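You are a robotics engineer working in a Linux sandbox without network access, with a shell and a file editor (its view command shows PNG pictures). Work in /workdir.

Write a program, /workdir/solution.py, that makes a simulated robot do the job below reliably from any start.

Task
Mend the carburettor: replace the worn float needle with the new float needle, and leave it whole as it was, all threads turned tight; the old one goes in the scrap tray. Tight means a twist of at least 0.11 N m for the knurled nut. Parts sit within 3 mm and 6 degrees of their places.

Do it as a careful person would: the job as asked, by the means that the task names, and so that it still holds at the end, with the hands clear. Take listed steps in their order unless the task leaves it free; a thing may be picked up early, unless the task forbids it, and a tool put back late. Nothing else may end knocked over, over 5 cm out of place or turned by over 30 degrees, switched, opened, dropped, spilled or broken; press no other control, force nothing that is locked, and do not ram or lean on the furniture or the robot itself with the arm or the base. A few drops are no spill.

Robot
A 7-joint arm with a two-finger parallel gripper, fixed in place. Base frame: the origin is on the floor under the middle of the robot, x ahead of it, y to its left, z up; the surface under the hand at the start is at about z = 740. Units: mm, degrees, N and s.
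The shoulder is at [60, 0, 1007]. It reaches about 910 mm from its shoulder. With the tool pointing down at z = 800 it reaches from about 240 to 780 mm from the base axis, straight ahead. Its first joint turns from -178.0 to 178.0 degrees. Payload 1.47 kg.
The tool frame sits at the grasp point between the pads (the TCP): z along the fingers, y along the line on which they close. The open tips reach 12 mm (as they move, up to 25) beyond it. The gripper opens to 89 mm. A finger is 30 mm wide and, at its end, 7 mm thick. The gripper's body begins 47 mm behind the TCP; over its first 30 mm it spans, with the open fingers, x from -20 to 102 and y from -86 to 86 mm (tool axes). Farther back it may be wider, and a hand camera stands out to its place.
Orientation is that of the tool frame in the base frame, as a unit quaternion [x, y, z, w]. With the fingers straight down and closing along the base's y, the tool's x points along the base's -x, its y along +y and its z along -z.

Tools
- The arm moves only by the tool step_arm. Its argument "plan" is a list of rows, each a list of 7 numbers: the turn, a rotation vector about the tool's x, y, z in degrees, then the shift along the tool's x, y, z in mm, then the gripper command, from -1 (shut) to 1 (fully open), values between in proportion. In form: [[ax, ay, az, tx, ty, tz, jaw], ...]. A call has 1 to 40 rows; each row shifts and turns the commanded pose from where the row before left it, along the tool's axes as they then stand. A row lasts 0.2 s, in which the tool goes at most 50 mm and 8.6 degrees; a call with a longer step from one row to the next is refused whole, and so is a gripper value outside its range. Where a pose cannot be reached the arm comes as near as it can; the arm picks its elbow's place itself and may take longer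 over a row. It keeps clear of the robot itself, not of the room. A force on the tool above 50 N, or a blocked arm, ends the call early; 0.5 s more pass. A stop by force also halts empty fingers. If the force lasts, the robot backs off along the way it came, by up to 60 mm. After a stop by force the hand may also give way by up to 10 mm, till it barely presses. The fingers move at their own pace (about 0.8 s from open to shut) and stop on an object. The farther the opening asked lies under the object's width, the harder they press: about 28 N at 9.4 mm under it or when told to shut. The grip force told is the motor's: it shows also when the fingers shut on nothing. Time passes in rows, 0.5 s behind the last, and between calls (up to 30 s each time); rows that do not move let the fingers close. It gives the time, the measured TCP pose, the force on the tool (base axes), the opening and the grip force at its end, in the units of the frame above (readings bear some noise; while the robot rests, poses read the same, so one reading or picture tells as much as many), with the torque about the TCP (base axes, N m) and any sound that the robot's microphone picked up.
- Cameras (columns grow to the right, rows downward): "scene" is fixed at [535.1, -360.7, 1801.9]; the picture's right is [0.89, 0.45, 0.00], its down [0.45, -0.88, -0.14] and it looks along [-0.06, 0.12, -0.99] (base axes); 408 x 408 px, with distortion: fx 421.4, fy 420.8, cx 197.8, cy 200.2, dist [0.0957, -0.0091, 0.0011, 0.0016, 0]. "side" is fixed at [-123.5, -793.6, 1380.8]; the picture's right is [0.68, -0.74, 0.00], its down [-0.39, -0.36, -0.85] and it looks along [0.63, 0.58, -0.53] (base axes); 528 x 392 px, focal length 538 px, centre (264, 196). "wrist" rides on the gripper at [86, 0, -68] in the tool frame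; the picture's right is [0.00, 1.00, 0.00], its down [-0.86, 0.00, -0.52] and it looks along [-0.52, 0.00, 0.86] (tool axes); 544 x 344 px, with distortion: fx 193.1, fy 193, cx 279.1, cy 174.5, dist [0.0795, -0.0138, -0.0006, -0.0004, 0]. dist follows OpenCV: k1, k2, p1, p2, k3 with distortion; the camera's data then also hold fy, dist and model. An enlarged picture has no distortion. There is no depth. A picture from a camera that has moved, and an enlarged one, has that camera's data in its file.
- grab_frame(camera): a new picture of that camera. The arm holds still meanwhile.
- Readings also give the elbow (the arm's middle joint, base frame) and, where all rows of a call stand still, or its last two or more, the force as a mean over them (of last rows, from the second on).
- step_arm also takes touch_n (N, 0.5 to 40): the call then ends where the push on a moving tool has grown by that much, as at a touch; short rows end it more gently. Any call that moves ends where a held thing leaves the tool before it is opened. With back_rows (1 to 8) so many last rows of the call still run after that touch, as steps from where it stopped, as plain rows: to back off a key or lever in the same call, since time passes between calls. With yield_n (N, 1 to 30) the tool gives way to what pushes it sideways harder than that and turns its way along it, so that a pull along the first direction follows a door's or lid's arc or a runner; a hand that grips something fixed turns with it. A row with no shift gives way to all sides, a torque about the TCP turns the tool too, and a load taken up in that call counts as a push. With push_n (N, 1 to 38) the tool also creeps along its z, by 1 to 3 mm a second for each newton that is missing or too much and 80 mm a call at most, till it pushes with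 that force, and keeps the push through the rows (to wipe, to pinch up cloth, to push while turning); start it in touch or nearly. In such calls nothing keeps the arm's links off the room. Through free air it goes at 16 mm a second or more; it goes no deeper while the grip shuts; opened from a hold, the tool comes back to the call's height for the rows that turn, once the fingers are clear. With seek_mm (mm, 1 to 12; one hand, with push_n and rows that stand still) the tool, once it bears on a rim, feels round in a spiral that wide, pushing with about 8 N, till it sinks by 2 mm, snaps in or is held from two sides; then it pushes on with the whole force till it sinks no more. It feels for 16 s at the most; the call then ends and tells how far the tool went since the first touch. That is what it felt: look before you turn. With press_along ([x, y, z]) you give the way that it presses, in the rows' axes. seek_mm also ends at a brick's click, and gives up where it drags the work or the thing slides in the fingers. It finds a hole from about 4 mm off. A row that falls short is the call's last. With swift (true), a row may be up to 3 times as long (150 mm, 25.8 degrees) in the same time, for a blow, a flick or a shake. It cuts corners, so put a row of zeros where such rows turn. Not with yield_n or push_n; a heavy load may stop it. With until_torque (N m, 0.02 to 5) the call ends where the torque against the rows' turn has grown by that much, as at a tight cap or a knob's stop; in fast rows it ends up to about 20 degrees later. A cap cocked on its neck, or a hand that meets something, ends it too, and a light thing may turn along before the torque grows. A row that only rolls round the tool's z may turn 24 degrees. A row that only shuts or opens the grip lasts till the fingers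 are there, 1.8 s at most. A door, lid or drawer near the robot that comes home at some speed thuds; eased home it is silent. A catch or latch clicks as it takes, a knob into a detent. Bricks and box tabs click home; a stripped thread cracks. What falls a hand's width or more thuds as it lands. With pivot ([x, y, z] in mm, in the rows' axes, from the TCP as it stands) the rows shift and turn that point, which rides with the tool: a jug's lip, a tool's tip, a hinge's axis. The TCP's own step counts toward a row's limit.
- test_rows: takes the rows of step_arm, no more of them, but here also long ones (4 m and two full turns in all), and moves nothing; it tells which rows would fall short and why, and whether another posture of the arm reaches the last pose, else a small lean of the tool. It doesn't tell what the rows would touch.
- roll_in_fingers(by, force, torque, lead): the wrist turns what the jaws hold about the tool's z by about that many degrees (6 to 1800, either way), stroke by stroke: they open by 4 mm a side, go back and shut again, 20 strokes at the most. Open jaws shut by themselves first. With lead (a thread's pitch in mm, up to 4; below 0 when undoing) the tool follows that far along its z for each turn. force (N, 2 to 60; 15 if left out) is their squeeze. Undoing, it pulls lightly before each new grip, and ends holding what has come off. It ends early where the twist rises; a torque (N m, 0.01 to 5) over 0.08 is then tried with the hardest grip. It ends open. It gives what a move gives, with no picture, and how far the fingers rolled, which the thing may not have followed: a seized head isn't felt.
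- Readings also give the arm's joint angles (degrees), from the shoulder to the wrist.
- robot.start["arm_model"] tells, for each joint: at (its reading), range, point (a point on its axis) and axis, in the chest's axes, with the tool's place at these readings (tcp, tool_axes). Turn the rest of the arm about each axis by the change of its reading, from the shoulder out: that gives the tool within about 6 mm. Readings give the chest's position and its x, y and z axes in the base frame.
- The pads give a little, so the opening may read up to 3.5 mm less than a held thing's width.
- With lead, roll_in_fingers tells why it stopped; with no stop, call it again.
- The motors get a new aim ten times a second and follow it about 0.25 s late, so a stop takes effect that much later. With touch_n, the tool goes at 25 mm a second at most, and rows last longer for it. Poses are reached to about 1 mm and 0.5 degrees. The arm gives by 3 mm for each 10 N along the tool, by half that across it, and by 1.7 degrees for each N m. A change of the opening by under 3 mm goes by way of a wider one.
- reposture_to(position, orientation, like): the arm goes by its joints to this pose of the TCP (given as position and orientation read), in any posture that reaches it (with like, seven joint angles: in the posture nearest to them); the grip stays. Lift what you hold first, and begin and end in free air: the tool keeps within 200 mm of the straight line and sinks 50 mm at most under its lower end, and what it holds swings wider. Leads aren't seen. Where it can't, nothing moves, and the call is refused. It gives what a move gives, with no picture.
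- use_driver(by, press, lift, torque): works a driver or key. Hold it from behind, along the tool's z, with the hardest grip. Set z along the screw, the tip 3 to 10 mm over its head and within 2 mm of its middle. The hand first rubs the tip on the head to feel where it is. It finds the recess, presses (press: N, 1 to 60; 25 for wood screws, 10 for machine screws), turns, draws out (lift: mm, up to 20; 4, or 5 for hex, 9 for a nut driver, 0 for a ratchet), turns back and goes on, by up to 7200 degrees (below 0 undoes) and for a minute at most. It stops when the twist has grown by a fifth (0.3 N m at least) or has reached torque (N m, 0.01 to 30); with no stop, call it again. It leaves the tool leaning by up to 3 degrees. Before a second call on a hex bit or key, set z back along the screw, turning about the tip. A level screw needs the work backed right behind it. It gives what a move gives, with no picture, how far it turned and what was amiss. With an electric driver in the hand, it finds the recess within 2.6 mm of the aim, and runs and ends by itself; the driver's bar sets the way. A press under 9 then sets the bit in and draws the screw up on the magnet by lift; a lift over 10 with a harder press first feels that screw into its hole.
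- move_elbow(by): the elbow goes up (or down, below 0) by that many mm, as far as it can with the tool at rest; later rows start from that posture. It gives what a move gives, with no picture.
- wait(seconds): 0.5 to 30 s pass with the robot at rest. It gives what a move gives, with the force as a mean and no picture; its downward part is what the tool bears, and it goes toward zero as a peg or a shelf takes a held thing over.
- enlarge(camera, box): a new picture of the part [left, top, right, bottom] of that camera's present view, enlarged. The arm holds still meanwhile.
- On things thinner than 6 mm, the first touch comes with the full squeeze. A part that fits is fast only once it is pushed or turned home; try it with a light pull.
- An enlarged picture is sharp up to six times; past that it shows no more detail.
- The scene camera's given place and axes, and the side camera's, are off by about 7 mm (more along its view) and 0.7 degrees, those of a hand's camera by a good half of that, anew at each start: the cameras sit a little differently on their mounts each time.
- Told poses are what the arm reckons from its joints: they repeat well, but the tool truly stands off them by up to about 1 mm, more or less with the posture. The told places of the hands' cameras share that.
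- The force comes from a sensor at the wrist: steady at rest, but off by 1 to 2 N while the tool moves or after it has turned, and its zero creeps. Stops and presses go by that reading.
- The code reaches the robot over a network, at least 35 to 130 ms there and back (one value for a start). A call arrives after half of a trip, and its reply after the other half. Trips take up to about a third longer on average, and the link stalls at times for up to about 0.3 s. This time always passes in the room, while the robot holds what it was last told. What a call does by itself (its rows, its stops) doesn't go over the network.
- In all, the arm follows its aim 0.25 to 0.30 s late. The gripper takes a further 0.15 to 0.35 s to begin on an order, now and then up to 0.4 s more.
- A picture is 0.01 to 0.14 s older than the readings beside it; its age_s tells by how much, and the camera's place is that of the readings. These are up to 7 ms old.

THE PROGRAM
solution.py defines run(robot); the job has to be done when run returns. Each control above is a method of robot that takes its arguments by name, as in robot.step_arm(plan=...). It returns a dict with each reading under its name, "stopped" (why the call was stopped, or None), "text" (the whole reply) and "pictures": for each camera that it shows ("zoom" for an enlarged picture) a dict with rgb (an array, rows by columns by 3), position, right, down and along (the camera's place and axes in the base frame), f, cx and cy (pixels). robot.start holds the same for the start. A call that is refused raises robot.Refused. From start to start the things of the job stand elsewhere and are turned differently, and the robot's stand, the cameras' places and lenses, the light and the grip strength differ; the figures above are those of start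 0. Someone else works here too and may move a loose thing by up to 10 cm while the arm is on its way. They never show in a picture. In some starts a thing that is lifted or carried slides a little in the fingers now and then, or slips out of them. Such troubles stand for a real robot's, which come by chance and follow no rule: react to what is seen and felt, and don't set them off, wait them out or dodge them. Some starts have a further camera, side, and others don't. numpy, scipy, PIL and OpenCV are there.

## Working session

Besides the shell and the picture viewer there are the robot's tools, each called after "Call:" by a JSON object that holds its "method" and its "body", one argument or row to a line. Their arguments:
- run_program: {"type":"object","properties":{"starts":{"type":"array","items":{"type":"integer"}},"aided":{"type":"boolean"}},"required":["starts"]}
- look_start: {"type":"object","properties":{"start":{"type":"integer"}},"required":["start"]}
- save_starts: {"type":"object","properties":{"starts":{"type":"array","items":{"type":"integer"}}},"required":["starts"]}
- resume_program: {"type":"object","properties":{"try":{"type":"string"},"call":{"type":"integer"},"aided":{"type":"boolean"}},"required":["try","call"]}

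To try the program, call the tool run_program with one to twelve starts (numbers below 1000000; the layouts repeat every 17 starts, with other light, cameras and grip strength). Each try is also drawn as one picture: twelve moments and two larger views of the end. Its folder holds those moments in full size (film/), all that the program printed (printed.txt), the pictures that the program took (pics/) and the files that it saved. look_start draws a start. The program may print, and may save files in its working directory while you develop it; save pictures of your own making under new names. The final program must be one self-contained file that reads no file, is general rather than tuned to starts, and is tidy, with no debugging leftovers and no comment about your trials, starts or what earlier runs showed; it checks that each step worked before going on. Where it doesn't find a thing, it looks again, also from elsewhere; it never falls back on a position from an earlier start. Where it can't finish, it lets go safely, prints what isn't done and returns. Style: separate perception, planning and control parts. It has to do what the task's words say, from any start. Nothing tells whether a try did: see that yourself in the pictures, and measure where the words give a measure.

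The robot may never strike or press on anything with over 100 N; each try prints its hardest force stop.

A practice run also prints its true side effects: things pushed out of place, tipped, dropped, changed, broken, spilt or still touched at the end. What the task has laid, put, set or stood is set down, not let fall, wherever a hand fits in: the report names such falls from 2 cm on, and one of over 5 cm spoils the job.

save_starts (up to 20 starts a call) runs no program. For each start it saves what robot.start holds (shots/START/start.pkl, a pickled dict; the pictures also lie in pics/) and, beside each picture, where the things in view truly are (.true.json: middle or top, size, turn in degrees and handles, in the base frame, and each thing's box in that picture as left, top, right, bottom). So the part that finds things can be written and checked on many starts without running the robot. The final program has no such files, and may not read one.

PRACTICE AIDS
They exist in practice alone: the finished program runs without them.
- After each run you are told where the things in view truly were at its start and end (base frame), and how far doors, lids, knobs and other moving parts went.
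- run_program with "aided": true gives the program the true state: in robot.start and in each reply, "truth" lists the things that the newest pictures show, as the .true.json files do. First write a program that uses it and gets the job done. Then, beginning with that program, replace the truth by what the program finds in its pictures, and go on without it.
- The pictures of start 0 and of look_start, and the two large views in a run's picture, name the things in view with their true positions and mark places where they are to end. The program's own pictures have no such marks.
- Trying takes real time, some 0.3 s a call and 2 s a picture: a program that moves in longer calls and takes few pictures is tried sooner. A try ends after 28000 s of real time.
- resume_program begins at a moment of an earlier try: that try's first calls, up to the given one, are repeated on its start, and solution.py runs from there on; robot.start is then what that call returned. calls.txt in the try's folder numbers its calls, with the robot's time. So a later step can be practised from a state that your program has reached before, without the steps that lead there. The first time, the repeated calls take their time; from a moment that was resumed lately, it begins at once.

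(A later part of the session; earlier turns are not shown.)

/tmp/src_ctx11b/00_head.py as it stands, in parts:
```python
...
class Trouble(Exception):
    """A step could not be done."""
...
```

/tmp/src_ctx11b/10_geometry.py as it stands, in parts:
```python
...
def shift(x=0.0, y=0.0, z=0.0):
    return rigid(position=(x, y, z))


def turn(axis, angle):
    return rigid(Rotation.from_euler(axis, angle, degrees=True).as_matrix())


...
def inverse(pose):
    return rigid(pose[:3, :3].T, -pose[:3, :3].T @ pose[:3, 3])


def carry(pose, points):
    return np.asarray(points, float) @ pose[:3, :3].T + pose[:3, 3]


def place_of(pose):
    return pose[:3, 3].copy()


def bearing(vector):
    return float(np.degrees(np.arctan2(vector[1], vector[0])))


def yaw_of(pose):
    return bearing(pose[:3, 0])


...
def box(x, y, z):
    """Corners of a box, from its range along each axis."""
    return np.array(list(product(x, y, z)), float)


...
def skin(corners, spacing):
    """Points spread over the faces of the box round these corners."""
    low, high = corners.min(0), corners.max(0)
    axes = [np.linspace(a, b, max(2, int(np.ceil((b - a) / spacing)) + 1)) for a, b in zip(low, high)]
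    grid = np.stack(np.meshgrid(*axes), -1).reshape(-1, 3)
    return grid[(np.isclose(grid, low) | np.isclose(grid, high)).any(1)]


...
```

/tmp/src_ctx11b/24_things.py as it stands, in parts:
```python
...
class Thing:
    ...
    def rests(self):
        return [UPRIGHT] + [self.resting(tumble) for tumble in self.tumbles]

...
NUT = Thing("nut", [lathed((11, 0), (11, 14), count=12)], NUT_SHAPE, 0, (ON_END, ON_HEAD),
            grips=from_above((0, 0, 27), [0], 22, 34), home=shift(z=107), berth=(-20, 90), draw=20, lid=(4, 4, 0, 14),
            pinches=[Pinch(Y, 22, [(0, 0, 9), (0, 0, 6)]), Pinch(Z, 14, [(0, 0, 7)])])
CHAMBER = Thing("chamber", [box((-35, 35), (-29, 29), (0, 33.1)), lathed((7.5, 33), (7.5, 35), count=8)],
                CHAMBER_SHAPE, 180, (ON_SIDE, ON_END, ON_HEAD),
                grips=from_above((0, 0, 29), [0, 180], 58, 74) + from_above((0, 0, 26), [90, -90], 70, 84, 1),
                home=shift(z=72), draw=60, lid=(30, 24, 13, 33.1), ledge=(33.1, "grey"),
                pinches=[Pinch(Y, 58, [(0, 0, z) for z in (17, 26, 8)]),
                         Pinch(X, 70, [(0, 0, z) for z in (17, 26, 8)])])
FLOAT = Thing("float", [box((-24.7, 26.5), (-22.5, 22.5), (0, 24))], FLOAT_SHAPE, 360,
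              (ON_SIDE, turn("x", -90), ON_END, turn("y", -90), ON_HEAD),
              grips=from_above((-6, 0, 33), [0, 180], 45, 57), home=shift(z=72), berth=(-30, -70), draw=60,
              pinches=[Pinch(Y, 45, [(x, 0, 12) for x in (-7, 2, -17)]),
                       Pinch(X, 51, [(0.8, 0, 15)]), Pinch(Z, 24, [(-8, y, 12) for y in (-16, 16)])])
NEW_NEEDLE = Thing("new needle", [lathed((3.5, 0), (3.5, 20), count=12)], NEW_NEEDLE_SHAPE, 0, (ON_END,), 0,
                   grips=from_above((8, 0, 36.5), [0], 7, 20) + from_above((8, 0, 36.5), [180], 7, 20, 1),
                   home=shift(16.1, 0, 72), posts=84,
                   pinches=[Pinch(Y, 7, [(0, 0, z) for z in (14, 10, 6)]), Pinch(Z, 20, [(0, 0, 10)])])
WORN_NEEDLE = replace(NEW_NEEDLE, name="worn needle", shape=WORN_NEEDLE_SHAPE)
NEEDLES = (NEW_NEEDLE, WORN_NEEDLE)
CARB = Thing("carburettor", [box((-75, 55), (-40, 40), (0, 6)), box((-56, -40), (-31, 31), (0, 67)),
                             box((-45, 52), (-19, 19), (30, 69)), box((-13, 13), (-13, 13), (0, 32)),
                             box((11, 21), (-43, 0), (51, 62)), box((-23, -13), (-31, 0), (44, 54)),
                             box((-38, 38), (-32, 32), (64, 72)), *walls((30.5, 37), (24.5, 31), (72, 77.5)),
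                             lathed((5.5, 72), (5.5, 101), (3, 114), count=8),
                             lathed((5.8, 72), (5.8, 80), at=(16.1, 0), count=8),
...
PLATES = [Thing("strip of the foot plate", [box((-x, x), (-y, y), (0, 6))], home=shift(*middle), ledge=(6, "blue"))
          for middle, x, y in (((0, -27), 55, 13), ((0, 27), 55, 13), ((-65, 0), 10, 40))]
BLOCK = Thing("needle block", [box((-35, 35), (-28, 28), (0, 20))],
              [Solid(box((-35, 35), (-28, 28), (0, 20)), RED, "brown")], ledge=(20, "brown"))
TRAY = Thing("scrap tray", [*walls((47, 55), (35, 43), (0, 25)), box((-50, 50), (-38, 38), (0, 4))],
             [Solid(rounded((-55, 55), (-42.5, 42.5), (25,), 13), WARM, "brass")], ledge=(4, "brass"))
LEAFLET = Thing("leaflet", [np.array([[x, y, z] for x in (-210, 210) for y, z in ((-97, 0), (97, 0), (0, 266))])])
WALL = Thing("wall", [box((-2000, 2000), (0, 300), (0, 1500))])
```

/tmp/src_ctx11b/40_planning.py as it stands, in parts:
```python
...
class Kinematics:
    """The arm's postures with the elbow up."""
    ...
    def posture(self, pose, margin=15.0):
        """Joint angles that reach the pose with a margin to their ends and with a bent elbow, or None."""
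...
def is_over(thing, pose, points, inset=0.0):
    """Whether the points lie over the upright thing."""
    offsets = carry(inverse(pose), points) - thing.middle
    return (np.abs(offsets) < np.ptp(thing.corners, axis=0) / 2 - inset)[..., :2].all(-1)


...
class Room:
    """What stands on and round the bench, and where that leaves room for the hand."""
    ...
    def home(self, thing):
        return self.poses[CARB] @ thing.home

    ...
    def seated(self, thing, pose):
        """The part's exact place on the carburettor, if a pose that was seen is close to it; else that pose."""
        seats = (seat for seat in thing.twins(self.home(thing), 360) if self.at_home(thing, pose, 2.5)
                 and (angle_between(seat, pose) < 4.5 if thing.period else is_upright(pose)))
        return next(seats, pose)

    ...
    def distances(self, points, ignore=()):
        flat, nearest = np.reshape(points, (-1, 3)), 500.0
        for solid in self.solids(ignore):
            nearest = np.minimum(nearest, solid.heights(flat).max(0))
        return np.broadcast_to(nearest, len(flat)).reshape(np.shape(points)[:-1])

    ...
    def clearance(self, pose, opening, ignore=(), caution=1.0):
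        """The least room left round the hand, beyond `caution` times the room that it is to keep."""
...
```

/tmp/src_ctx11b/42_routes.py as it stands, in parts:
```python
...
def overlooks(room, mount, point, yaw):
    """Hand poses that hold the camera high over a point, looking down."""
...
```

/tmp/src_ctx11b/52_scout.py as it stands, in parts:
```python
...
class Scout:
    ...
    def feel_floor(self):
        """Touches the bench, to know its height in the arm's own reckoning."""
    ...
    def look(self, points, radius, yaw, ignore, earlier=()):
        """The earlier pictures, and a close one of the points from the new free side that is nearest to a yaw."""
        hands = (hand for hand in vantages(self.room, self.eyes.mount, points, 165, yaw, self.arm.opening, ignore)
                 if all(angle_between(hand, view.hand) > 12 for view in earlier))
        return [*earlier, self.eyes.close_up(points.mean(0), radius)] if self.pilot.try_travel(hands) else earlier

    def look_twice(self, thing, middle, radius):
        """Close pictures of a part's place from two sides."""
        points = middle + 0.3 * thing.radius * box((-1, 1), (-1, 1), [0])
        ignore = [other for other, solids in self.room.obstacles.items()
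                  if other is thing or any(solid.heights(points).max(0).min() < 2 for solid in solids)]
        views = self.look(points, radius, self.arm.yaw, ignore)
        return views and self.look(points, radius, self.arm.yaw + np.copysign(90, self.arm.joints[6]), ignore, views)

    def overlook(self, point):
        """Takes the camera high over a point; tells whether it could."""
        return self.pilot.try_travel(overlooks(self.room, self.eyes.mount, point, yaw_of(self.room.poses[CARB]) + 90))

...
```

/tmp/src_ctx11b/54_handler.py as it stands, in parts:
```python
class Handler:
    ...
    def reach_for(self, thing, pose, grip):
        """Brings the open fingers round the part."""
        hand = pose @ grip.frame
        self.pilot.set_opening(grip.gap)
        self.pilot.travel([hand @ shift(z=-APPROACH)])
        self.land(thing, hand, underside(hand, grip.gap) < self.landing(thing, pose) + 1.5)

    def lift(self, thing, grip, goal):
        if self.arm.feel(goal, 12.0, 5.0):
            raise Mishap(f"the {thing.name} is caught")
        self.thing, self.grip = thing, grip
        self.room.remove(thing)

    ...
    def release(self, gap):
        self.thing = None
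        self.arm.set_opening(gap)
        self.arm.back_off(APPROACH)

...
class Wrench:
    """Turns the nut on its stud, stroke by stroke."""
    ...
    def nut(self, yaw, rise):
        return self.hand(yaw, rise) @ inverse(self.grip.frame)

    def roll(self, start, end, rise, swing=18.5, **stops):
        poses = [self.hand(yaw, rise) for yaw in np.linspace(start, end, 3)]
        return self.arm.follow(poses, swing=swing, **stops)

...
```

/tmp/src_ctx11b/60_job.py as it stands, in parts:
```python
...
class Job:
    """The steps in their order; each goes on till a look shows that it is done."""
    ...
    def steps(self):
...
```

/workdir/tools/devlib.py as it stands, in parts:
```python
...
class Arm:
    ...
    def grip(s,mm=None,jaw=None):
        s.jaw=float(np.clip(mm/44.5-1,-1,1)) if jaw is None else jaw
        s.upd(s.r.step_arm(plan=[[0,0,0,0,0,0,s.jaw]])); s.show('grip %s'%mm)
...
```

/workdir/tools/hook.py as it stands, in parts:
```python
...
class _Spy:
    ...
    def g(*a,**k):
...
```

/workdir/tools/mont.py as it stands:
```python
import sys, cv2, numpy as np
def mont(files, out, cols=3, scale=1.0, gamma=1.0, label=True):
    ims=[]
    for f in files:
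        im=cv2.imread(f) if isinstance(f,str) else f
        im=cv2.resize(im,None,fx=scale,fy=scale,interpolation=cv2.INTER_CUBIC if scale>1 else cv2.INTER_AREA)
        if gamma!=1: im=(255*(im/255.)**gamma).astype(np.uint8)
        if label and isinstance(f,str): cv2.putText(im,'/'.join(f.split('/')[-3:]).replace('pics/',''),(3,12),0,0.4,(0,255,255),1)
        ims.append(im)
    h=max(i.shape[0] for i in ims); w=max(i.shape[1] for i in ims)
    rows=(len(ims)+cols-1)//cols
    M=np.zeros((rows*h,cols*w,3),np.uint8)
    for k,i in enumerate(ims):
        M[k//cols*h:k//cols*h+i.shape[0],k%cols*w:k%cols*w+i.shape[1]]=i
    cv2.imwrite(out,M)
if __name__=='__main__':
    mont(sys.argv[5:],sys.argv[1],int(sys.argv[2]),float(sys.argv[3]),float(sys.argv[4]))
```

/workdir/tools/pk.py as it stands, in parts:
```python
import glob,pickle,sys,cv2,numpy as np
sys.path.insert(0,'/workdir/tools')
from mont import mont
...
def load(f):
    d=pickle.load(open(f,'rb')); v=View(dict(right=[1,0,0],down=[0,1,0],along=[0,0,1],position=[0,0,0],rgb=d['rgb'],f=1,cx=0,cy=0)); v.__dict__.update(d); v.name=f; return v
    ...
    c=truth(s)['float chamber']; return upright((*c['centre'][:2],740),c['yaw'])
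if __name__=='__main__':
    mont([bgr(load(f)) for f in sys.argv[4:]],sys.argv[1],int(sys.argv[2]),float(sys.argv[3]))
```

```bash
cd /workdir; cat > tools/dry.py <<'E'
"""dry.py first last: planning-only run of the job on made-up layouts"""
import sys; sys.path.insert(0,'/workdir/tools')
from pk import *
import random,time,types,traceback
from multiprocessing import Pool
cv2.setNumThreads(1)
ST=pickle.load(open('/workdir/shots/0/start.pkl','rb'))
class Refused(Exception): pass
def layout(seed):
    R=random.Random(seed)
    while 1:
        bx=R.choice([-35,-85,-135,-185,-235,-285]); by=R.choice([-355,-405,-455,-505,-555,-605,-655]); yaw=R.choice([0,-45,-90,-135,-180])
        C=turn('z',yaw)@shift(-bx,-by,740)
        if abs(bearing(place_of(C)))<100 and np.hypot(bx,by)<680: break
    room=Room(Kinematics(ST)); room.bench=C@shift(y=19); room.half_width=218
    room.put(WALL,C@shift(y=237),4); room.put(CARB,C)
    for t in (*PLATES,WORN_NEEDLE,FLOAT,CHAMBER,NUT): room.put(t,room.home(t))
    room.put(BLOCK,C@shift(-170,50),3)
    def free(t,p,g): return room.distances(carry(p,skin(t.corners,6))).min()>g
    while 1:
        d=R.random()<0.6
        T=C@(shift(200,-30) if d else shift(R.uniform(-60,60),R.uniform(85,125))@turn('z',R.uniform(0,180)))
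        if free(TRAY,T,6): break
    room.put(TRAY,T,3)
    room.put(LEAFLET,C@(shift(R.uniform(300,355),R.uniform(125,140)) if d else shift(R.uniform(280,355),R.uniform(26,130))@turn('z',R.uniform(-18,0))),6)
    while 1:
        lying=R.random()<0.4
        N=C@shift(R.uniform(-270,130),R.uniform(-100,145))@turn('z',R.uniform(0,360))@NEW_NEEDLE.rests[lying]
        if free(NEW_NEEDLE,N,12) and not is_over(TRAY,T,place_of(N)) and not is_over(CARB,C,place_of(N)): break
    room.put(NEW_NEEDLE,N)
    I=inverse(C); desc='base %d %d yaw %d tray %s y%.0f needle %s %s'%(bx,by,yaw,place_of(I@T)[:2].round(),yaw_of(I@T),carry(I@N,NEW_NEEDLE.middle)[:2].round(),'lying y%.0f'%bearing((I@N)[:3,2]) if lying else 'up')
    return room,desc
def run_one(seed):
    room,desc=layout(seed); notes=[]; K=room.kinematics
    rob=types.SimpleNamespace(start=ST,Refused=Refused)
    job=Job(rob); job.room=job.pilot.room=job.scout.room=job.handler.room=room
    arm,h,sc=job.arm,job.handler,job.scout
    def follow(poses,*a,**k):
        for p in poses:
            if K.posture(p,-12) is None and K.posture(p,-12) is None:
                j=K.posture(p,-400); notes.append('unreach %s %s'%(sys._getframe(1).f_code.co_name+'<'+sys._getframe(2).f_code.co_name,None if j is None else j.round())); break
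        arm.pose=arm.aim=poses[-1]; j=K.posture(arm.pose,-400)
        if j is not None: arm.joints=j
    arm.follow=follow
    def so(o): arm.opening=o
    arm.set_opening=so; arm.raise_elbow=lambda:None; arm.push=0
    arm.feel=lambda goal,*a,**k: bool(follow([goal]))
    job.eyes.close_up=lambda *a,**k: types.SimpleNamespace(hand=arm.pose)
    h.land=lambda t,hand,on=True: follow([hand]); h.squeeze=lambda t,g: so(g.width); h.holds=lambda g:True; h.check_hold=lambda *a:None
    def lower(goal): follow([goal@h.grip.frame]); return 0
    h.lower=lower
    put=h.put; moves=[]
    def put2(goal,leeway=12):
        t=h.thing; put(goal,leeway); moves.append(t.name)
    h.put=put2
    sh=h.shove
    def shove(t,m): sh(t,m); moves.append('SHOVE')
    h.shove=shove
    def locate(t):
        p=room.poses[t]; room.put(t,p,8)
        v=sc.look_twice(t,carry(p,t.middle)+(0,0,3),t.radius+22)
        if len(v)<2: notes.append('%d views of %s'%(len(v),t.name))
        room.put(t,room.seated(t,p)); return room.poses[t]
    sc.locate=locate
    def tray():
        if not sc.overlook(place_of(room.poses[TRAY])): notes.append('no overlook tray')
        return room.poses[TRAY]
    sc.locate_tray=tray
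    def undo(w):
        h.reach_for(NUT,w.nut(w.low,0),w.grip); so(22); w.roll(w.low,w.high,0); h.lift(NUT,w.grip,shift(z=20)@arm.aim)
        if w.high-w.low<150: notes.append('range %d'%(w.high-w.low))
    Wrench.undo=undo; Wrench.holds_fast=lambda w:True; Wrench.do_up=lambda w:h.release(34)
    def survey():
        C=room.poses[CARB]; hand=next(overlooks(Room(K),job.eyes.mount,place_of(C),yaw_of(C)+90),None)
        if hand is None: raise Trouble('no first overlook')
        arm.pose=arm.aim=hand
        if room.clearance(hand,89)<5: notes.append('overlook tight %.0f'%room.clearance(hand,89))
        arm.feel=lambda goal,*a,**k: bool(follow([shift(z=6)@goal])) or True
        sc.feel_floor(); room.floor=740
        arm.feel=lambda goal,*a,**k: bool(follow([goal]))
        top=carry(room.home(CHAMBER),box((-35,35),(-29,29),[35]))
        n=len([v for yaw in (0,90,180) for v in sc.look(top,70,yaw_of(C)+yaw,[CARB,CHAMBER,NUT])])
        if n<3: notes.append('%d carb views'%n)
    t0=time.process_time()
    import io,contextlib; buf=io.StringIO()
    try:
        with contextlib.redirect_stdout(buf):
            for name,f in [('survey',survey)]+job.steps()[1:]: f()
        res='ok'
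    except Trouble as e: res='FAIL %s: %s'%(name,e)
    except Exception: res='CRASH '+traceback.format_exc()[-400:]
    notes+=buf.getvalue().splitlines()
    return seed,res,desc,list(dict.fromkeys(notes)),len(moves),moves.count('SHOVE'),time.process_time()-t0
if __name__=='__main__':
    seeds=range(int(sys.argv[1]),int(sys.argv[2])) if len(sys.argv)==3 else list(map(int,sys.argv[2:]))
    with Pool(2,maxtasksperchild=1) as p:
        n=0
        for r in p.imap(run_one,seeds):
            n+=r[1]=='ok'
            if r[1]!='ok' or r[3] or r[5] or r[4]>9 or len(sys.argv)!=3: print(r[0],r[1],'|',r[2],'|',r[3][:4],'moves %d shoves %d cpu %.0f'%r[4:],flush=True)
    print(n,'ok of',len(seeds))
E
time OMP_NUM_THREADS=1 python3 tools/dry.py 0 24
```

```text
5 FAIL put the worn needle in the scrap tray: the hand cannot get at the worn needle | base -235 -455 yaw -90 tray [ 53. 115.] y166 needle [ 90. -72.] up | ['range 135'] moves 3 shoves 0 cpu 135
13 FAIL put the new needle in: too many tries went wrong | base -135 -455 yaw -45 tray [ 20. 120.] y115 needle [-258.  -69.] up | [] moves 16 shoves 11 cpu 314
14 ok | base -35 -555 yaw -180 tray [200. -30.] y0 needle [ -9. -70.] lying y121 | [] moves 10 shoves 0 cpu 7
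15 ok | base -285 -355 yaw -45 tray [200. -30.] y0 needle [104. -49.] lying y128 | [] moves 10 shoves 0 cpu 8
16 FAIL stand the new needle ready: the hand cannot get at the new needle | base -135 -505 yaw -135 tray [200. -30.] y-0 needle [56. 63.] lying y-17 | [] moves 0 shoves 0 cpu 4
17 FAIL put the worn needle in the scrap tray: the hand cannot get at the worn needle | base -235 -505 yaw -90 tray [ 53. 101.] y180 needle [-54. 116.] lying y-130 | ['range 140'] moves 5 shoves 0 cpu 143
18 ok | base -85 -355 yaw -135 tray [200. -30.] y-0 needle [ 76. 131.] up | ['1 views of new needle'] moves 8 shoves 0 cpu 7
20 ok of 24
real	6m5.616s
user	11m34.579s
sys	0m0.413s
```

```bash
cd /workdir; cat >> tools/dry.py <<'E'
def sketch(room,title=''):
    I=inverse(room.poses[CARB]); im=np.full((400,640,3),255,np.uint8)
    px=lambda p:np.rint(np.c_[p[:,0]*0.9+370,220-p[:,1]*0.9]).astype(np.int32)
    for t,p in room.poses.items():
        for c in t.bulk: cv2.polylines(im,[cv2.convexHull(px(carry(I@p,c)))],True,(0,0,255) if t in NEEDLES else (0,0,0),1)
    cv2.line(im,(0,399),(640,399),(0,150,0),2); cv2.putText(im,title[:90],(3,390),0,0.42,(200,0,0),1); return im
E
cat > /tmp/d1.py <<'E'
import sys; sys.path.insert(0,'/workdir/tools')
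from dry import *
mont([sketch(*layout(s)) for s in (5,17,13,16)],'/tmp/a.png',2,1)
E
python3 /tmp/d1.py
```

```text
(no output)
```

View /tmp/a.png

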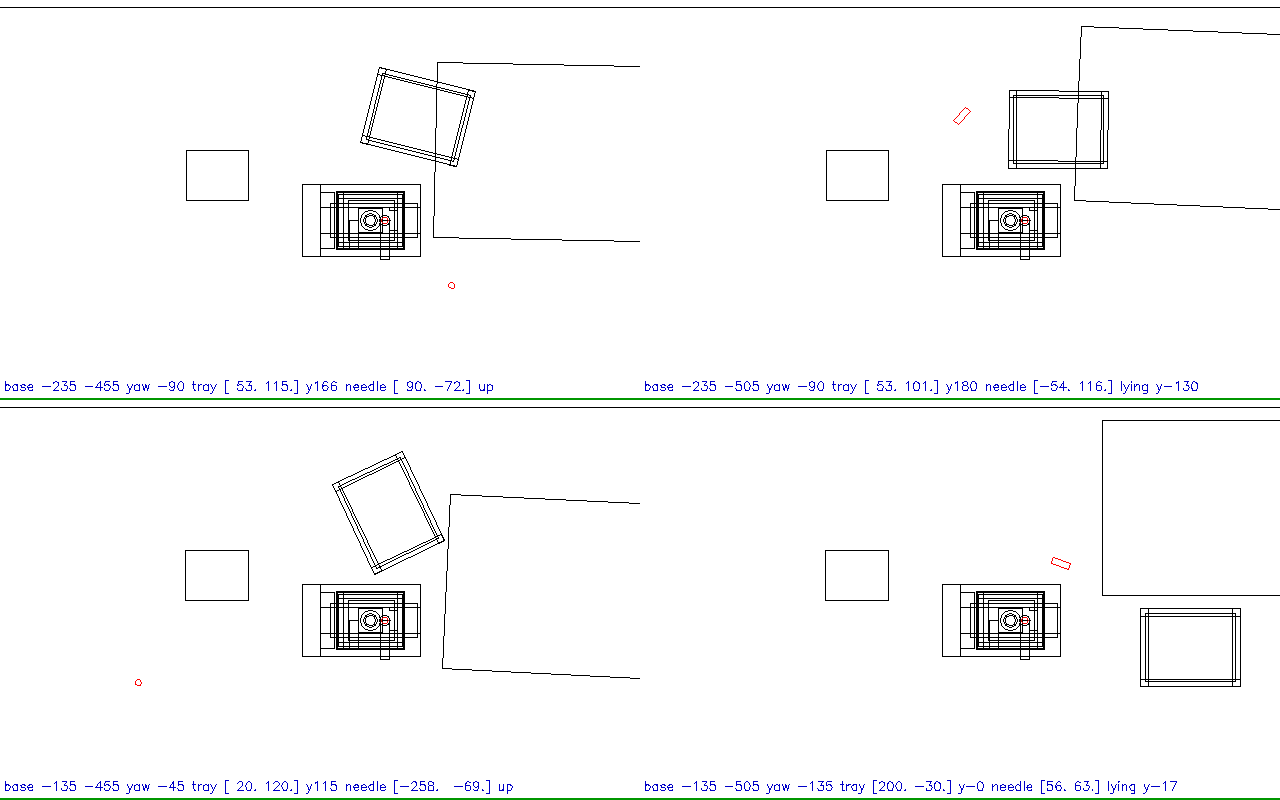

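```bash
cd /workdir && wc -l src/*.py && cat tools/dry.py && cat tools/dev.sh
```

```text
    25 src/00_head.py
   122 src/10_geometry.py
    17 src/20_parts.py
    69 src/22_shapes.py
   101 src/24_things.py
   127 src/30_perception.py
   108 src/31_plan.py
   218 src/32_outline.py
   236 src/40_planning.py
    85 src/42_routes.py
   157 src/44_moves.py
   152 src/50_control.py
   198 src/52_scout.py
   249 src/54_handler.py
   177 src/60_job.py
  2041 total
"""dry.py first last: planning-only run of the job on made-up layouts"""
import sys; sys.path.insert(0,'/workdir/tools')
from pk import *
import random,time,types,traceback
from multiprocessing import Pool
cv2.setNumThreads(1)
ST=pickle.load(open('/workdir/shots/0/start.pkl','rb'))
class Refused(Exception): pass
def layout(seed):
    R=random.Random(seed)
    while 1:
        bx=R.choice([-35,-85,-135,-185,-235,-285]); by=R.choice([-355,-405,-455,-505,-555,-605,-655]); yaw=R.choice([0,-45,-90,-135,-180])
        C=turn('z',yaw)@shift(-bx,-by,740)
        if abs(bearing(place_of(C)))<100 and np.hypot(bx,by)<680: break
    room=Room(Kinematics(ST)); room.bench=C@shift(y=19); room.half_width=218
    room.put(WALL,C@shift(y=237),4); room.put(CARB,C)
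    for t in (*PLATES,WORN_NEEDLE,FLOAT,CHAMBER,NUT): room.put(t,room.home(t))
    room.put(BLOCK,C@shift(-170,50),3)
    def free(t,p,g): return room.distances(carry(p,skin(t.corners,6))).min()>g
    while 1:
        d=R.random()<0.6
        T=C@(shift(200,-30) if d else shift(R.uniform(-60,60),R.uniform(85,125))@turn('z',R.uniform(0,180)))
        if free(TRAY,T,6): break
    room.put(TRAY,T,3)
    room.put(LEAFLET,C@(shift(R.uniform(300,355),R.uniform(125,140)) if d else shift(R.uniform(280,355),R.uniform(26,130))@turn('z',R.uniform(-18,0))),6)
    while 1:
        lying=R.random()<0.4
        N=C@shift(R.uniform(-270,130),R.uniform(-100,145))@turn('z',R.uniform(0,360))@NEW_NEEDLE.rests[lying]
        if free(NEW_NEEDLE,N,12) and not is_over(TRAY,T,place_of(N)) and not is_over(CARB,C,place_of(N)): break
    room.put(NEW_NEEDLE,N)
    I=inverse(C); desc='base %d %d yaw %d tray %s y%.0f needle %s %s'%(bx,by,yaw,place_of(I@T)[:2].round(),yaw_of(I@T),carry(I@N,NEW_NEEDLE.middle)[:2].round(),'lying y%.0f'%bearing((I@N)[:3,2]) if lying else 'up')
    return room,desc
def run_one(seed):
    room,desc=layout(seed); notes=[]; K=room.kinematics
    rob=types.SimpleNamespace(start=ST,Refused=Refused)
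    job=Job(rob); job.room=job.pilot.room=job.scout.room=job.handler.room=room
    arm,h,sc=job.arm,job.handler,job.scout
    def follow(poses,*a,**k):
        for p in poses:
            if K.posture(p,-12) is None and K.posture(p,-12) is None:
                j=K.posture(p,-400); notes.append('unreach %s %s'%(sys._getframe(1).f_code.co_name+'<'+sys._getframe(2).f_code.co_name,None if j is None else j.round())); break
        arm.pose=arm.aim=poses[-1]; j=K.posture(arm.pose,-400)
        if j is not None: arm.joints=j
    arm.follow=follow
    def so(o): arm.opening=o
    arm.set_opening=so; arm.raise_elbow=lambda:None; arm.push=0
    arm.feel=lambda goal,*a,**k: bool(follow([goal]))
    job.eyes.close_up=lambda *a,**k: types.SimpleNamespace(hand=arm.pose)
    h.land=lambda t,hand,on=True: follow([hand]); h.squeeze=lambda t,g: so(g.width); h.holds=lambda g:True; h.check_hold=lambda *a:None
    def lower(goal): follow([goal@h.grip.frame]); return 0
    h.lower=lower
    put=h.put; moves=[]
    def put2(goal,leeway=12):
        t=h.thing; put(goal,leeway); moves.append(t.name)
    h.put=put2
    sh=h.shove
    def shove(t,m): sh(t,m); moves.append('SHOVE')
    h.shove=shove
    def locate(t):
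        p=room.poses[t]; room.put(t,p,8)
        v=sc.look_twice(t,carry(p,t.middle)+(0,0,3),t.radius+22)
        if len(v)<2: notes.append('%d views of %s'%(len(v),t.name))
        room.put(t,room.seated(t,p)); return room.poses[t]
    sc.locate=locate
    def tray():
        if not sc.overlook(place_of(room.poses[TRAY])): notes.append('no overlook tray')
        return room.poses[TRAY]
    sc.locate_tray=tray
    def undo(w):
        h.reach_for(NUT,w.nut(w.low,0),w.grip); so(22); w.roll(w.low,w.high,0); h.lift(NUT,w.grip,shift(z=20)@arm.aim)
        if w.high-w.low<150: notes.append('range %d'%(w.high-w.low))
    Wrench.undo=undo; Wrench.holds_fast=lambda w:True; Wrench.do_up=lambda w:h.release(34)
    def survey():
        C=room.poses[CARB]; hand=next(overlooks(Room(K),job.eyes.mount,place_of(C),yaw_of(C)+90),None)
        if hand is None: raise Trouble('no first overlook')
        arm.pose=arm.aim=hand
        if room.clearance(hand,89)<5: notes.append('overlook tight %.0f'%room.clearance(hand,89))
        arm.feel=lambda goal,*a,**k: bool(follow([shift(z=6)@goal])) or True
        sc.feel_floor(); room.floor=740
        arm.feel=lambda goal,*a,**k: bool(follow([goal]))
        top=carry(room.home(CHAMBER),box((-35,35),(-29,29),[35]))
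        n=len([v for yaw in (0,90,180) for v in sc.look(top,70,yaw_of(C)+yaw,[CARB,CHAMBER,NUT])])
        if n<3: notes.append('%d carb views'%n)
    t0=time.process_time()
    import io,contextlib; buf=io.StringIO()
    try:
        with contextlib.redirect_stdout(buf):
            for name,f in [('survey',survey)]+job.steps()[1:]: f()
        res='ok'
    except Trouble as e: res='FAIL %s: %s'%(name,e)
    except Exception: res='CRASH '+traceback.format_exc()[-400:]
    notes+=buf.getvalue().splitlines()
    return seed,res,desc,list(dict.fromkeys(notes)),len(moves),moves.count('SHOVE'),time.process_time()-t0
if __name__=='__main__':
    seeds=range(int(sys.argv[1]),int(sys.argv[2])) if len(sys.argv)==3 else list(map(int,sys.argv[2:]))
    with Pool(2,maxtasksperchild=1) as p:
        n=0
        for r in p.imap(run_one,seeds):
            n+=r[1]=='ok'
            if r[1]!='ok' or r[3] or r[5] or r[4]>9 or len(sys.argv)!=3: print(r[0],r[1],'|',r[2],'|',r[3][:4],'moves %d shoves %d cpu %.0f'%r[4:],flush=True)
    print(n,'ok of',len(seeds))
def sketch(room,title=''):
    I=inverse(room.poses[CARB]); im=np.full((400,640,3),255,np.uint8)
    px=lambda p:np.rint(np.c_[p[:,0]*0.9+370,220-p[:,1]*0.9]).astype(np.int32)
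    for t,p in room.poses.items():
        for c in t.bulk: cv2.polylines(im,[cv2.convexHull(px(carry(I@p,c)))],True,(0,0,255) if t in NEEDLES else (0,0,0),1)
    cv2.line(im,(0,399),(640,399),(0,150,0),2); cv2.putText(im,title[:90],(3,390),0,0.42,(200,0,0),1); return im
#!/bin/bash
# solution.py = src + hooks (+ optional extra file)
cd /workdir; cat src/*.py tools/hook.py tools/hook2.py $1 > solution.py; python3 -m py_compile solution.py
```

```bash
cd /workdir && cat src/44_moves.py src/60_job.py
```

```text
# ---- Moves of a part ---------------------------------------------------------------------------------

Move = namedtuple("Move", "source grip goal")
Shove = namedtuple("Shove", "start way goal")
APPROACH = 30.0
NEARLY_SHUT = 4.0
TILTS = (0, 10, -10, 20, -20, 30, -30, 35, -35, 40, -40, 45, 50, 55, 60)
PAD_POINTS = ((0, 15), (-7, 10), (7, 10), (0, 7), (-11, 6), (11, 6), (-5, 3.6), (5, 3.6), (-10, 3.6), (10, 3.6),
              (-13, 3.6), (13, 3.6))


def sides_of(room, thing, pose):
    """The poses that a part may be taken for: a round one that stands free can be gripped from any side."""
    return [pose] if thing.period or abs(pose[2, 2]) < 0.9 or room.at_home(thing, pose) else thing.twins(pose)


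def carrying_yaw(thing, pose, goal):
    """The yaw at which to take a part up so that the wrist need not turn on the way to the goal."""
    swing = bearing(place_of(goal) - SHOULDER) - bearing(place_of(pose) - SHOULDER)
    return yaw_of(goal @ thing.grips[0].frame) - swing


def fitting_grips(room, thing, pose, yaw):
    """The grips that serve on the carburettor, each with the pose that it is meant for."""
    def effort(pair):
        source, grip = pair
        return grip.rank, abs(wrap(yaw_of(source @ grip.frame) - yaw))

    return sorted(product(sides_of(room, thing, pose), thing.grips), key=effort) if is_upright(pose) else []


def loose_grips(room, thing, pose, yaw):
    """All other ways to hold the part, the firm ones with an upright hand first."""
    for spare, tilt, pinch in product((12, 6), TILTS, thing.pinches):
        sides = sides_of(room, thing, pose)
        lines = [(side, sign * side[:3, :3] @ pinch.axis) for side in sides for sign in (1, -1)[:1 + (len(sides) == 1)]]
        hands = [(side, hand_pose((0, 0, 0), bearing(line) + 90) @ turn("x", -np.degrees(np.arcsin(line[2]))))
                 for side, line in lines if abs(line[2]) < 0.5]
        hands.sort(key=lambda pair: abs(wrap(yaw_of(pair[1]) - yaw)))
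        for (x, depth), point, (side, hand) in product(PAD_POINTS, pinch.points, hands):
            hand = shift(*carry(side, point)) @ hand @ turn("y", tilt) @ shift(-x, 0, depth - tip_reach(pinch.width))
            yield side, Grip(inverse(side) @ hand, pinch.width, min(pinch.width + spare, FULL_OPENING - 3))


def is_level(room, hand, grip, slope=0.25):
    """Whether the fingers close along a fairly level line over the bench, at a tilt that the hand can take."""
    return abs(hand[2, 1]) < slope and -42 < hand_angles(hand)[1] < 95 and room.over_bench(hand, grip.width)


def choose_move(room, thing, grips, goals, useful=lambda goal: True):
    """The first grip with which the part can be taken up and put at one of the goals, or None."""
    def roomy(hand, grip):
        stages = ((0, grip.gap), (0, grip.width), (APPROACH / 2, grip.gap), (APPROACH, grip.gap))
        door = hand @ shift(z=-APPROACH)
        return (all(room.clearance(hand @ shift(z=-back), opening, [thing], caution) >= 0 for back, opening in stages)
                and room.kinematics.posture(hand) is not None and room.kinematics.reaches(door)
                and room.is_open_above(door, grip.gap, [thing]) and not room.is_barred(hand))

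    @lru_cache(maxsize=None)
    def serves(index):
        return useful(goals[index])

    grips = [(source, grip) for source, grip in grips if goals and is_level(room, goals[0] @ grip.frame, grip)
             and is_level(room, source @ grip.frame, grip, 0.5)]
    for caution in (2.5, 1.0):
        hopeless = set()
        for source, grip in grips:
            key = (grip.gap, *grip.frame.round(1).flat)
            if key not in hopeless and len(hopeless) < 40 and roomy(source @ grip.frame, grip):
                turns = [abs(wrap(yaw_of(goal @ grip.frame) - yaw_of(source @ grip.frame))) // 45 for goal in goals]
                for index in np.argsort(turns, kind="stable"):
                    if roomy(goals[index] @ grip.frame, grip) and serves(index):
                        return Move(source, grip, goals[index])
                hopeless.add(key)
    return None


def strokes(thing, pose, heading, overlap):
    """Poses of the nearly shut hand just behind a part, from which its tips can shove it toward a heading."""
    frame = upright(carry(pose, thing.middle), heading)
    part = carry(inverse(frame) @ pose, thing.corners)
    rear = part[part[:, 0] < part[:, 0].min() + 2, 1].mean()
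    for tilt, yaw in product((0, -7, 7, -15, 20, 45), (90, -90, 0, 180)):
        hand = hand_pose((0, 0, 0), yaw, tilt)
        cloud = carry(hand, hand_cloud(NEARLY_SHUT)[0])
        heights = cloud[:, 2] - cloud[:, 2].min()
        tips, front = cloud[heights < 3, 1], cloud[heights < np.ptp(part[:, 2]), 0].max()
        least, most = max(rear, 0) + overlap - tips.max(), min(rear, 0) - overlap - tips.min()
        for aside in ((least + most) / 2, least, most) if least <= most else ():
            yield frame @ shift(part[:, 0].min() - front - 4, aside, part[:, 2].min() - cloud[:, 2].min()) @ hand


def choose_shove(room, thing, pose, useful):
    """A way to shove a part out of a tight corner, or None."""
    corners = carry(pose, thing.corners)
    spare = min(room.distances(corners, [thing]).min(), 1.0) - 1.5
    turns = sorted(range(0, 360, 15), key=lambda angle: angle % 90 > 0)
    for overlap, turned, length in product((4, -0.5), turns, (35, 65, 95)):
        heading = bearing(pose[:3, 1]) + turned
        way = carry(turn("z", heading), (length, 0, 0))
        slides = [shift(*share * way) for share in np.linspace(0, 1, length // 8)]
        path = np.array([carry(slide, corners) for slide in slides])
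        if room.distances(path, [thing]).min() < spare or not room.on_bench(path[-1], 15).all():
            continue
        starts = (start for start in strokes(thing, pose, heading, overlap)
                  if all(room.allows(shift(z=rise) @ start, NEARLY_SHUT) for rise in (0, APPROACH / 2, APPROACH))
                  and all(room.allows(slide @ start, NEARLY_SHUT, [thing]) for slide in slides))
        for start in islice(starts, 1):
            if useful(slides[-1] @ pose):
                return Shove(start, way, slides[-1] @ pose)
    return None


def free_places(room, thing, rest, count=8):
    """Poses for a part on the open bench, well within reach and close to its berth."""
    carb = room.poses[CARB]
    points = carry(at_height(carb, room.floor), box(range(-375, 301, 15), range(-195, 196, 15), [0]))
    spare = room.distances(points + (0, 0, 3), [thing]) - thing.radius
    reach = np.linalg.norm(points[:, :2] - SHOULDER[:2], axis=1)
    usable = room.on_bench(points, 45 + thing.radius) & (spare > 32) & (reach > 320)
    usable &= room.gap_to(CARB, points) > 55 + thing.radius / 2
    offsets = carry(inverse(carb), points)[:, :2] - thing.berth
    cost = np.linalg.norm(offsets * (1, 2), axis=1) + 0.3 * np.abs(reach - 450)
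    cost += 4 * np.maximum(120 + thing.radius - room.gap_to(WALL, points), 0)
    for bump in room.bumps:
        cost += 20 * np.maximum(50 + 2 * thing.radius - np.linalg.norm(points[:, :2] - bump[:2, 3], axis=1), 0)
    chosen = points[usable][np.argsort(cost[usable])][:3 * count:3]
    return [shift(*point) @ attitude for point in chosen for attitude in all_round(rest, 30)]


def nearest_rests(thing, pose):
    return sorted(thing.rests, key=lambda rest: -rest[2, :3] @ pose[2, :3])


def next_move(room, thing, pose, yaw, goals=(), fitting=False):
    """A move to one of the goals (to the open bench, if none is given), one that leads toward that, or None."""
    def best(pose, places, any_grip=True, **options):
        grips = chain(fitting_grips(room, thing, pose, yaw), loose_grips(room, thing, pose, yaw) if any_grip else ())
        return choose_move(room, thing, grips, places, **options)

    def righting(pose):
        """Lists of places at which the part is nearer to upright."""
        for rest in thing.rests:
            if rest[2, 2] > pose[2, 2] + 0.4:
                yield from (free_places(room, thing, lean) for lean in thing.leanings(rest))
        if thing is NEW_NEEDLE and not is_upright(pose) and room.is_fitted(CHAMBER):
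            yield thing.twins(room.home(CHAMBER) @ shift(-24, 0, 33.1))

    def onward(pose):
        direct = best(pose, goals or free_places(room, thing, UPRIGHT), not fitting)
        return direct or next(filter(None, (best(pose, places) for places in righting(pose))), None)

    in_the_open = free_places(room, thing, nearest_rests(thing, pose)[0], 3)
    return (onward(pose) or best(pose, in_the_open, useful=onward)
            or choose_shove(room, thing, pose, lambda goal: best(goal, in_the_open)))


# ======================================================================================================
# The job
# ======================================================================================================

class Job:
    """The steps in their order; each goes on till a look shows that it is done."""
    TRIES = 12

    def __init__(self, robot):
        self.arm = Arm(robot)
        self.eyes = Eyes(robot, self.arm)
        self.room = Room(Kinematics(robot.start))
        self.pilot = Pilot(self.arm, self.room)
        self.scout = Scout(self.arm, self.eyes, self.room, self.pilot)
        self.handler = Handler(self.arm, self.eyes, self.room, self.pilot)

    def persist(self, attempt):
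        """Repeats an attempt till it finds nothing left to do; clears up after each mishap."""
        upset = False
        for _ in range(self.TRIES):
            try:
                if upset:
                    self.clear_up()
                    upset = False
                if attempt():
                    return
            except Mishap as mishap:
                print(f"Trying again: {mishap}.")
                upset = True
        raise Trouble("too many tries went wrong")

    def clear_up(self):
        """Empties the hand.  A dropped needle may stand cocked in the seat and look right, so it is felt for there."""
        room, thing = self.room, self.handler.thing
        self.handler.recover()
        if thing in NEEDLES and room.is_fitted(thing) and not room.is_fitted(CHAMBER):
            grips = [(room.home(thing), grip._replace(gap=grip.gap + 5)) for grip in thing.grips]
            if move := choose_move(room, thing, grips, free_places(room, thing, UPRIGHT)):
                self.handler.carry_out(thing, move)

    def plan(self, thing, goals=(), fitting=False):
        """The part to move next, and its move: the given part, or a loose one that keeps the hand from it."""
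        room, pose = self.room, self.room.poses[thing]
        yaw = carrying_yaw(thing, pose, goals[0]) if fitting and not thing.period else self.arm.yaw
        move = next_move(room, thing, pose, yaw, goals, fitting)
        if move:
            return thing, move
        gaps = {other: room.gap_to(other, carry(pose, thing.middle)) for other in (CHAMBER, FLOAT, NUT, NEW_NEEDLE)
                if other is not thing and other in room.poses and not room.is_fitted(other)}
        for other in sorted((other for other in gaps if gaps[other] < 70), key=gaps.get):
            move = next_move(room, other, self.scout.locate(other), self.arm.yaw)
            if move:
                return other, move
        raise Trouble(f"the hand cannot get at the {thing.name}")

    def move(self, thing, goals=(), fitting=False):
        self.handler.carry_out(*self.plan(thing, goals, fitting))

    def is_ready(self, thing):
        """Whether a part stands clear of the carburettor, so that it can be taken up and fitted in one move."""
        room, pose = self.room, self.room.poses[thing]
        return not is_over(CARB, room.poses[CARB], place_of(pose)) and bool(
            choose_move(room, thing, fitting_grips(room, thing, pose, 0), free_places(room, thing, UPRIGHT)))

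    def lies_by_carburettor(self, pose):
        """Whether the new needle lies where the fitted chamber leaves no room for the hand."""
        middle = carry(pose, NEW_NEEDLE.middle)
        return not is_upright(pose) and middle[2] < self.room.floor + 20 and self.room.gap_to(CARB, middle) < 20

    def stand_new_needle(self):
        """A lying needle is stood up by way of the chamber's top, the one place where the hand can lie level."""
        def attempt():
            pose = self.scout.locate(NEW_NEEDLE)
            return self.is_ready(NEW_NEEDLE) or self.lies_by_carburettor(pose) or self.move(NEW_NEEDLE)

        self.persist(attempt)

    def take_off(self, thing):
        def attempt():
            pose = self.scout.locate(thing)
            if not is_over(CARB, self.room.poses[CARB], place_of(pose)):
                return True
            if thing is NUT and self.room.at_home(NUT, pose):
                Wrench(self.arm, self.room, self.handler).undo()
                return self.handler.set_aside()
            return self.move(thing)

        self.persist(attempt)

    def scrap_worn_needle(self):
        def attempt():
            tray = self.scout.locate_tray()
            pose = self.scout.locate(WORN_NEEDLE)
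            places = [tray @ shift(x, 0, TRAY.ledge[0]) @ attitude for rest in WORN_NEEDLE.rests[:2]
                      for x in (0, -15, 15) for attitude in all_round(rest, 30)]
            places = [place for place in places if is_upright(place) == is_upright(pose)]
            return is_over(TRAY, tray, carry(pose, WORN_NEEDLE.middle), 2) or self.move(WORN_NEEDLE, places)

        self.persist(attempt)

    def fit(self, thing, over=None):
        """Fits a part.  If that fails, the part that it goes over may have been disturbed, and is seen to first."""
        tries = iter(range(self.TRIES))

        def attempt():
            pose = self.scout.locate(thing)
            if next(tries) and over and not is_over(CARB, self.room.poses[CARB], place_of(pose)):
                self.fit(over)
            return self.room.is_fitted(thing) or self.move(thing, [self.room.home(thing)], True)

        self.persist(attempt)

    def fit_new_needle(self):
        def attempt():
            room, pose = self.room, self.scout.locate(NEW_NEEDLE)
            if is_upright(pose):
                return room.is_fitted(NEW_NEEDLE) or self.move(NEW_NEEDLE, [room.home(NEW_NEEDLE)], True)
            if room.gap_to(CARB, place_of(pose)) < 45:
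                return self.move(NEW_NEEDLE, free_places(room, NEW_NEEDLE, NEW_NEEDLE.rests[1]))
            self.fit(CHAMBER)
            self.stand_new_needle()
            return self.take_off(CHAMBER)

        self.persist(attempt)

    def screw_on_nut(self):
        def attempt():
            pose = self.scout.locate(NUT)
            wrench = Wrench(self.arm, self.room, self.handler)
            if self.room.at_home(NUT, pose):
                on_stud = upright(carry(pose, NUT.middle) - NUT.middle, wrench.low)
                self.handler.reach_for(NUT, on_stud, wrench.grip)
            else:
                thing, move = self.plan(NUT, [wrench.nut(wrench.high, wrench.THREAD)], True)
                if not self.room.at_home(NUT, move.goal):
                    return self.handler.carry_out(thing, move)
                self.handler.take(NUT, move.source, move.grip)
                wrench.start_thread()
            wrench.do_up()
            return True

        self.persist(attempt)
        self.persist(lambda: self.scout.locate(NUT) is not None)
        if not self.room.is_fitted(NUT):
            raise Trouble("the nut has jammed short of its seat")

    def steps(self):
        return [("find the work", lambda: self.persist(self.scout.survey)),
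                ("stand the new needle ready", self.stand_new_needle),
                ("undo the nut", lambda: self.take_off(NUT)),
                ("lift the chamber off", lambda: self.take_off(CHAMBER)),
                ("take the float out", lambda: self.take_off(FLOAT)),
                ("put the worn needle in the scrap tray", self.scrap_worn_needle),
                ("put the new needle in", self.fit_new_needle),
                ("put the float back", lambda: self.fit(FLOAT)),
                ("put the chamber back", lambda: self.fit(CHAMBER, FLOAT)),
                ("screw the nut tight", self.screw_on_nut)]

    def stand_clear(self):
        if self.handler.thing or self.arm.grip_force > 8:
            self.handler.recover()
        self.arm.go(at_height(self.arm.aim, max(self.arm.aim[2, 3], BENCH + 260)))


def run(robot):
    job = Job(robot)
    steps = job.steps()
    try:
        while steps:
            steps[0][1]()
            steps.pop(0)
    except (Trouble, robot.Refused) as trouble:
        print(f"Stopped: {trouble}. Not done: {'; '.join(name for name, _ in steps)}.")
    try:
        job.stand_clear()
    except (Trouble, robot.Refused) as trouble:
        print(f"The hand is not clear of the work: {trouble}.")
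```

```bash
cd /workdir && cp -r src /tmp/src_ctx12a && cat src/*.py > solution.py && python3 -m py_compile solution.py && awk 'length>120' solution.py | wc -l && python3 -m pyflakes solution.py 2>&1 | head
```

```text
0
python3.13: No module named pyflakes
```

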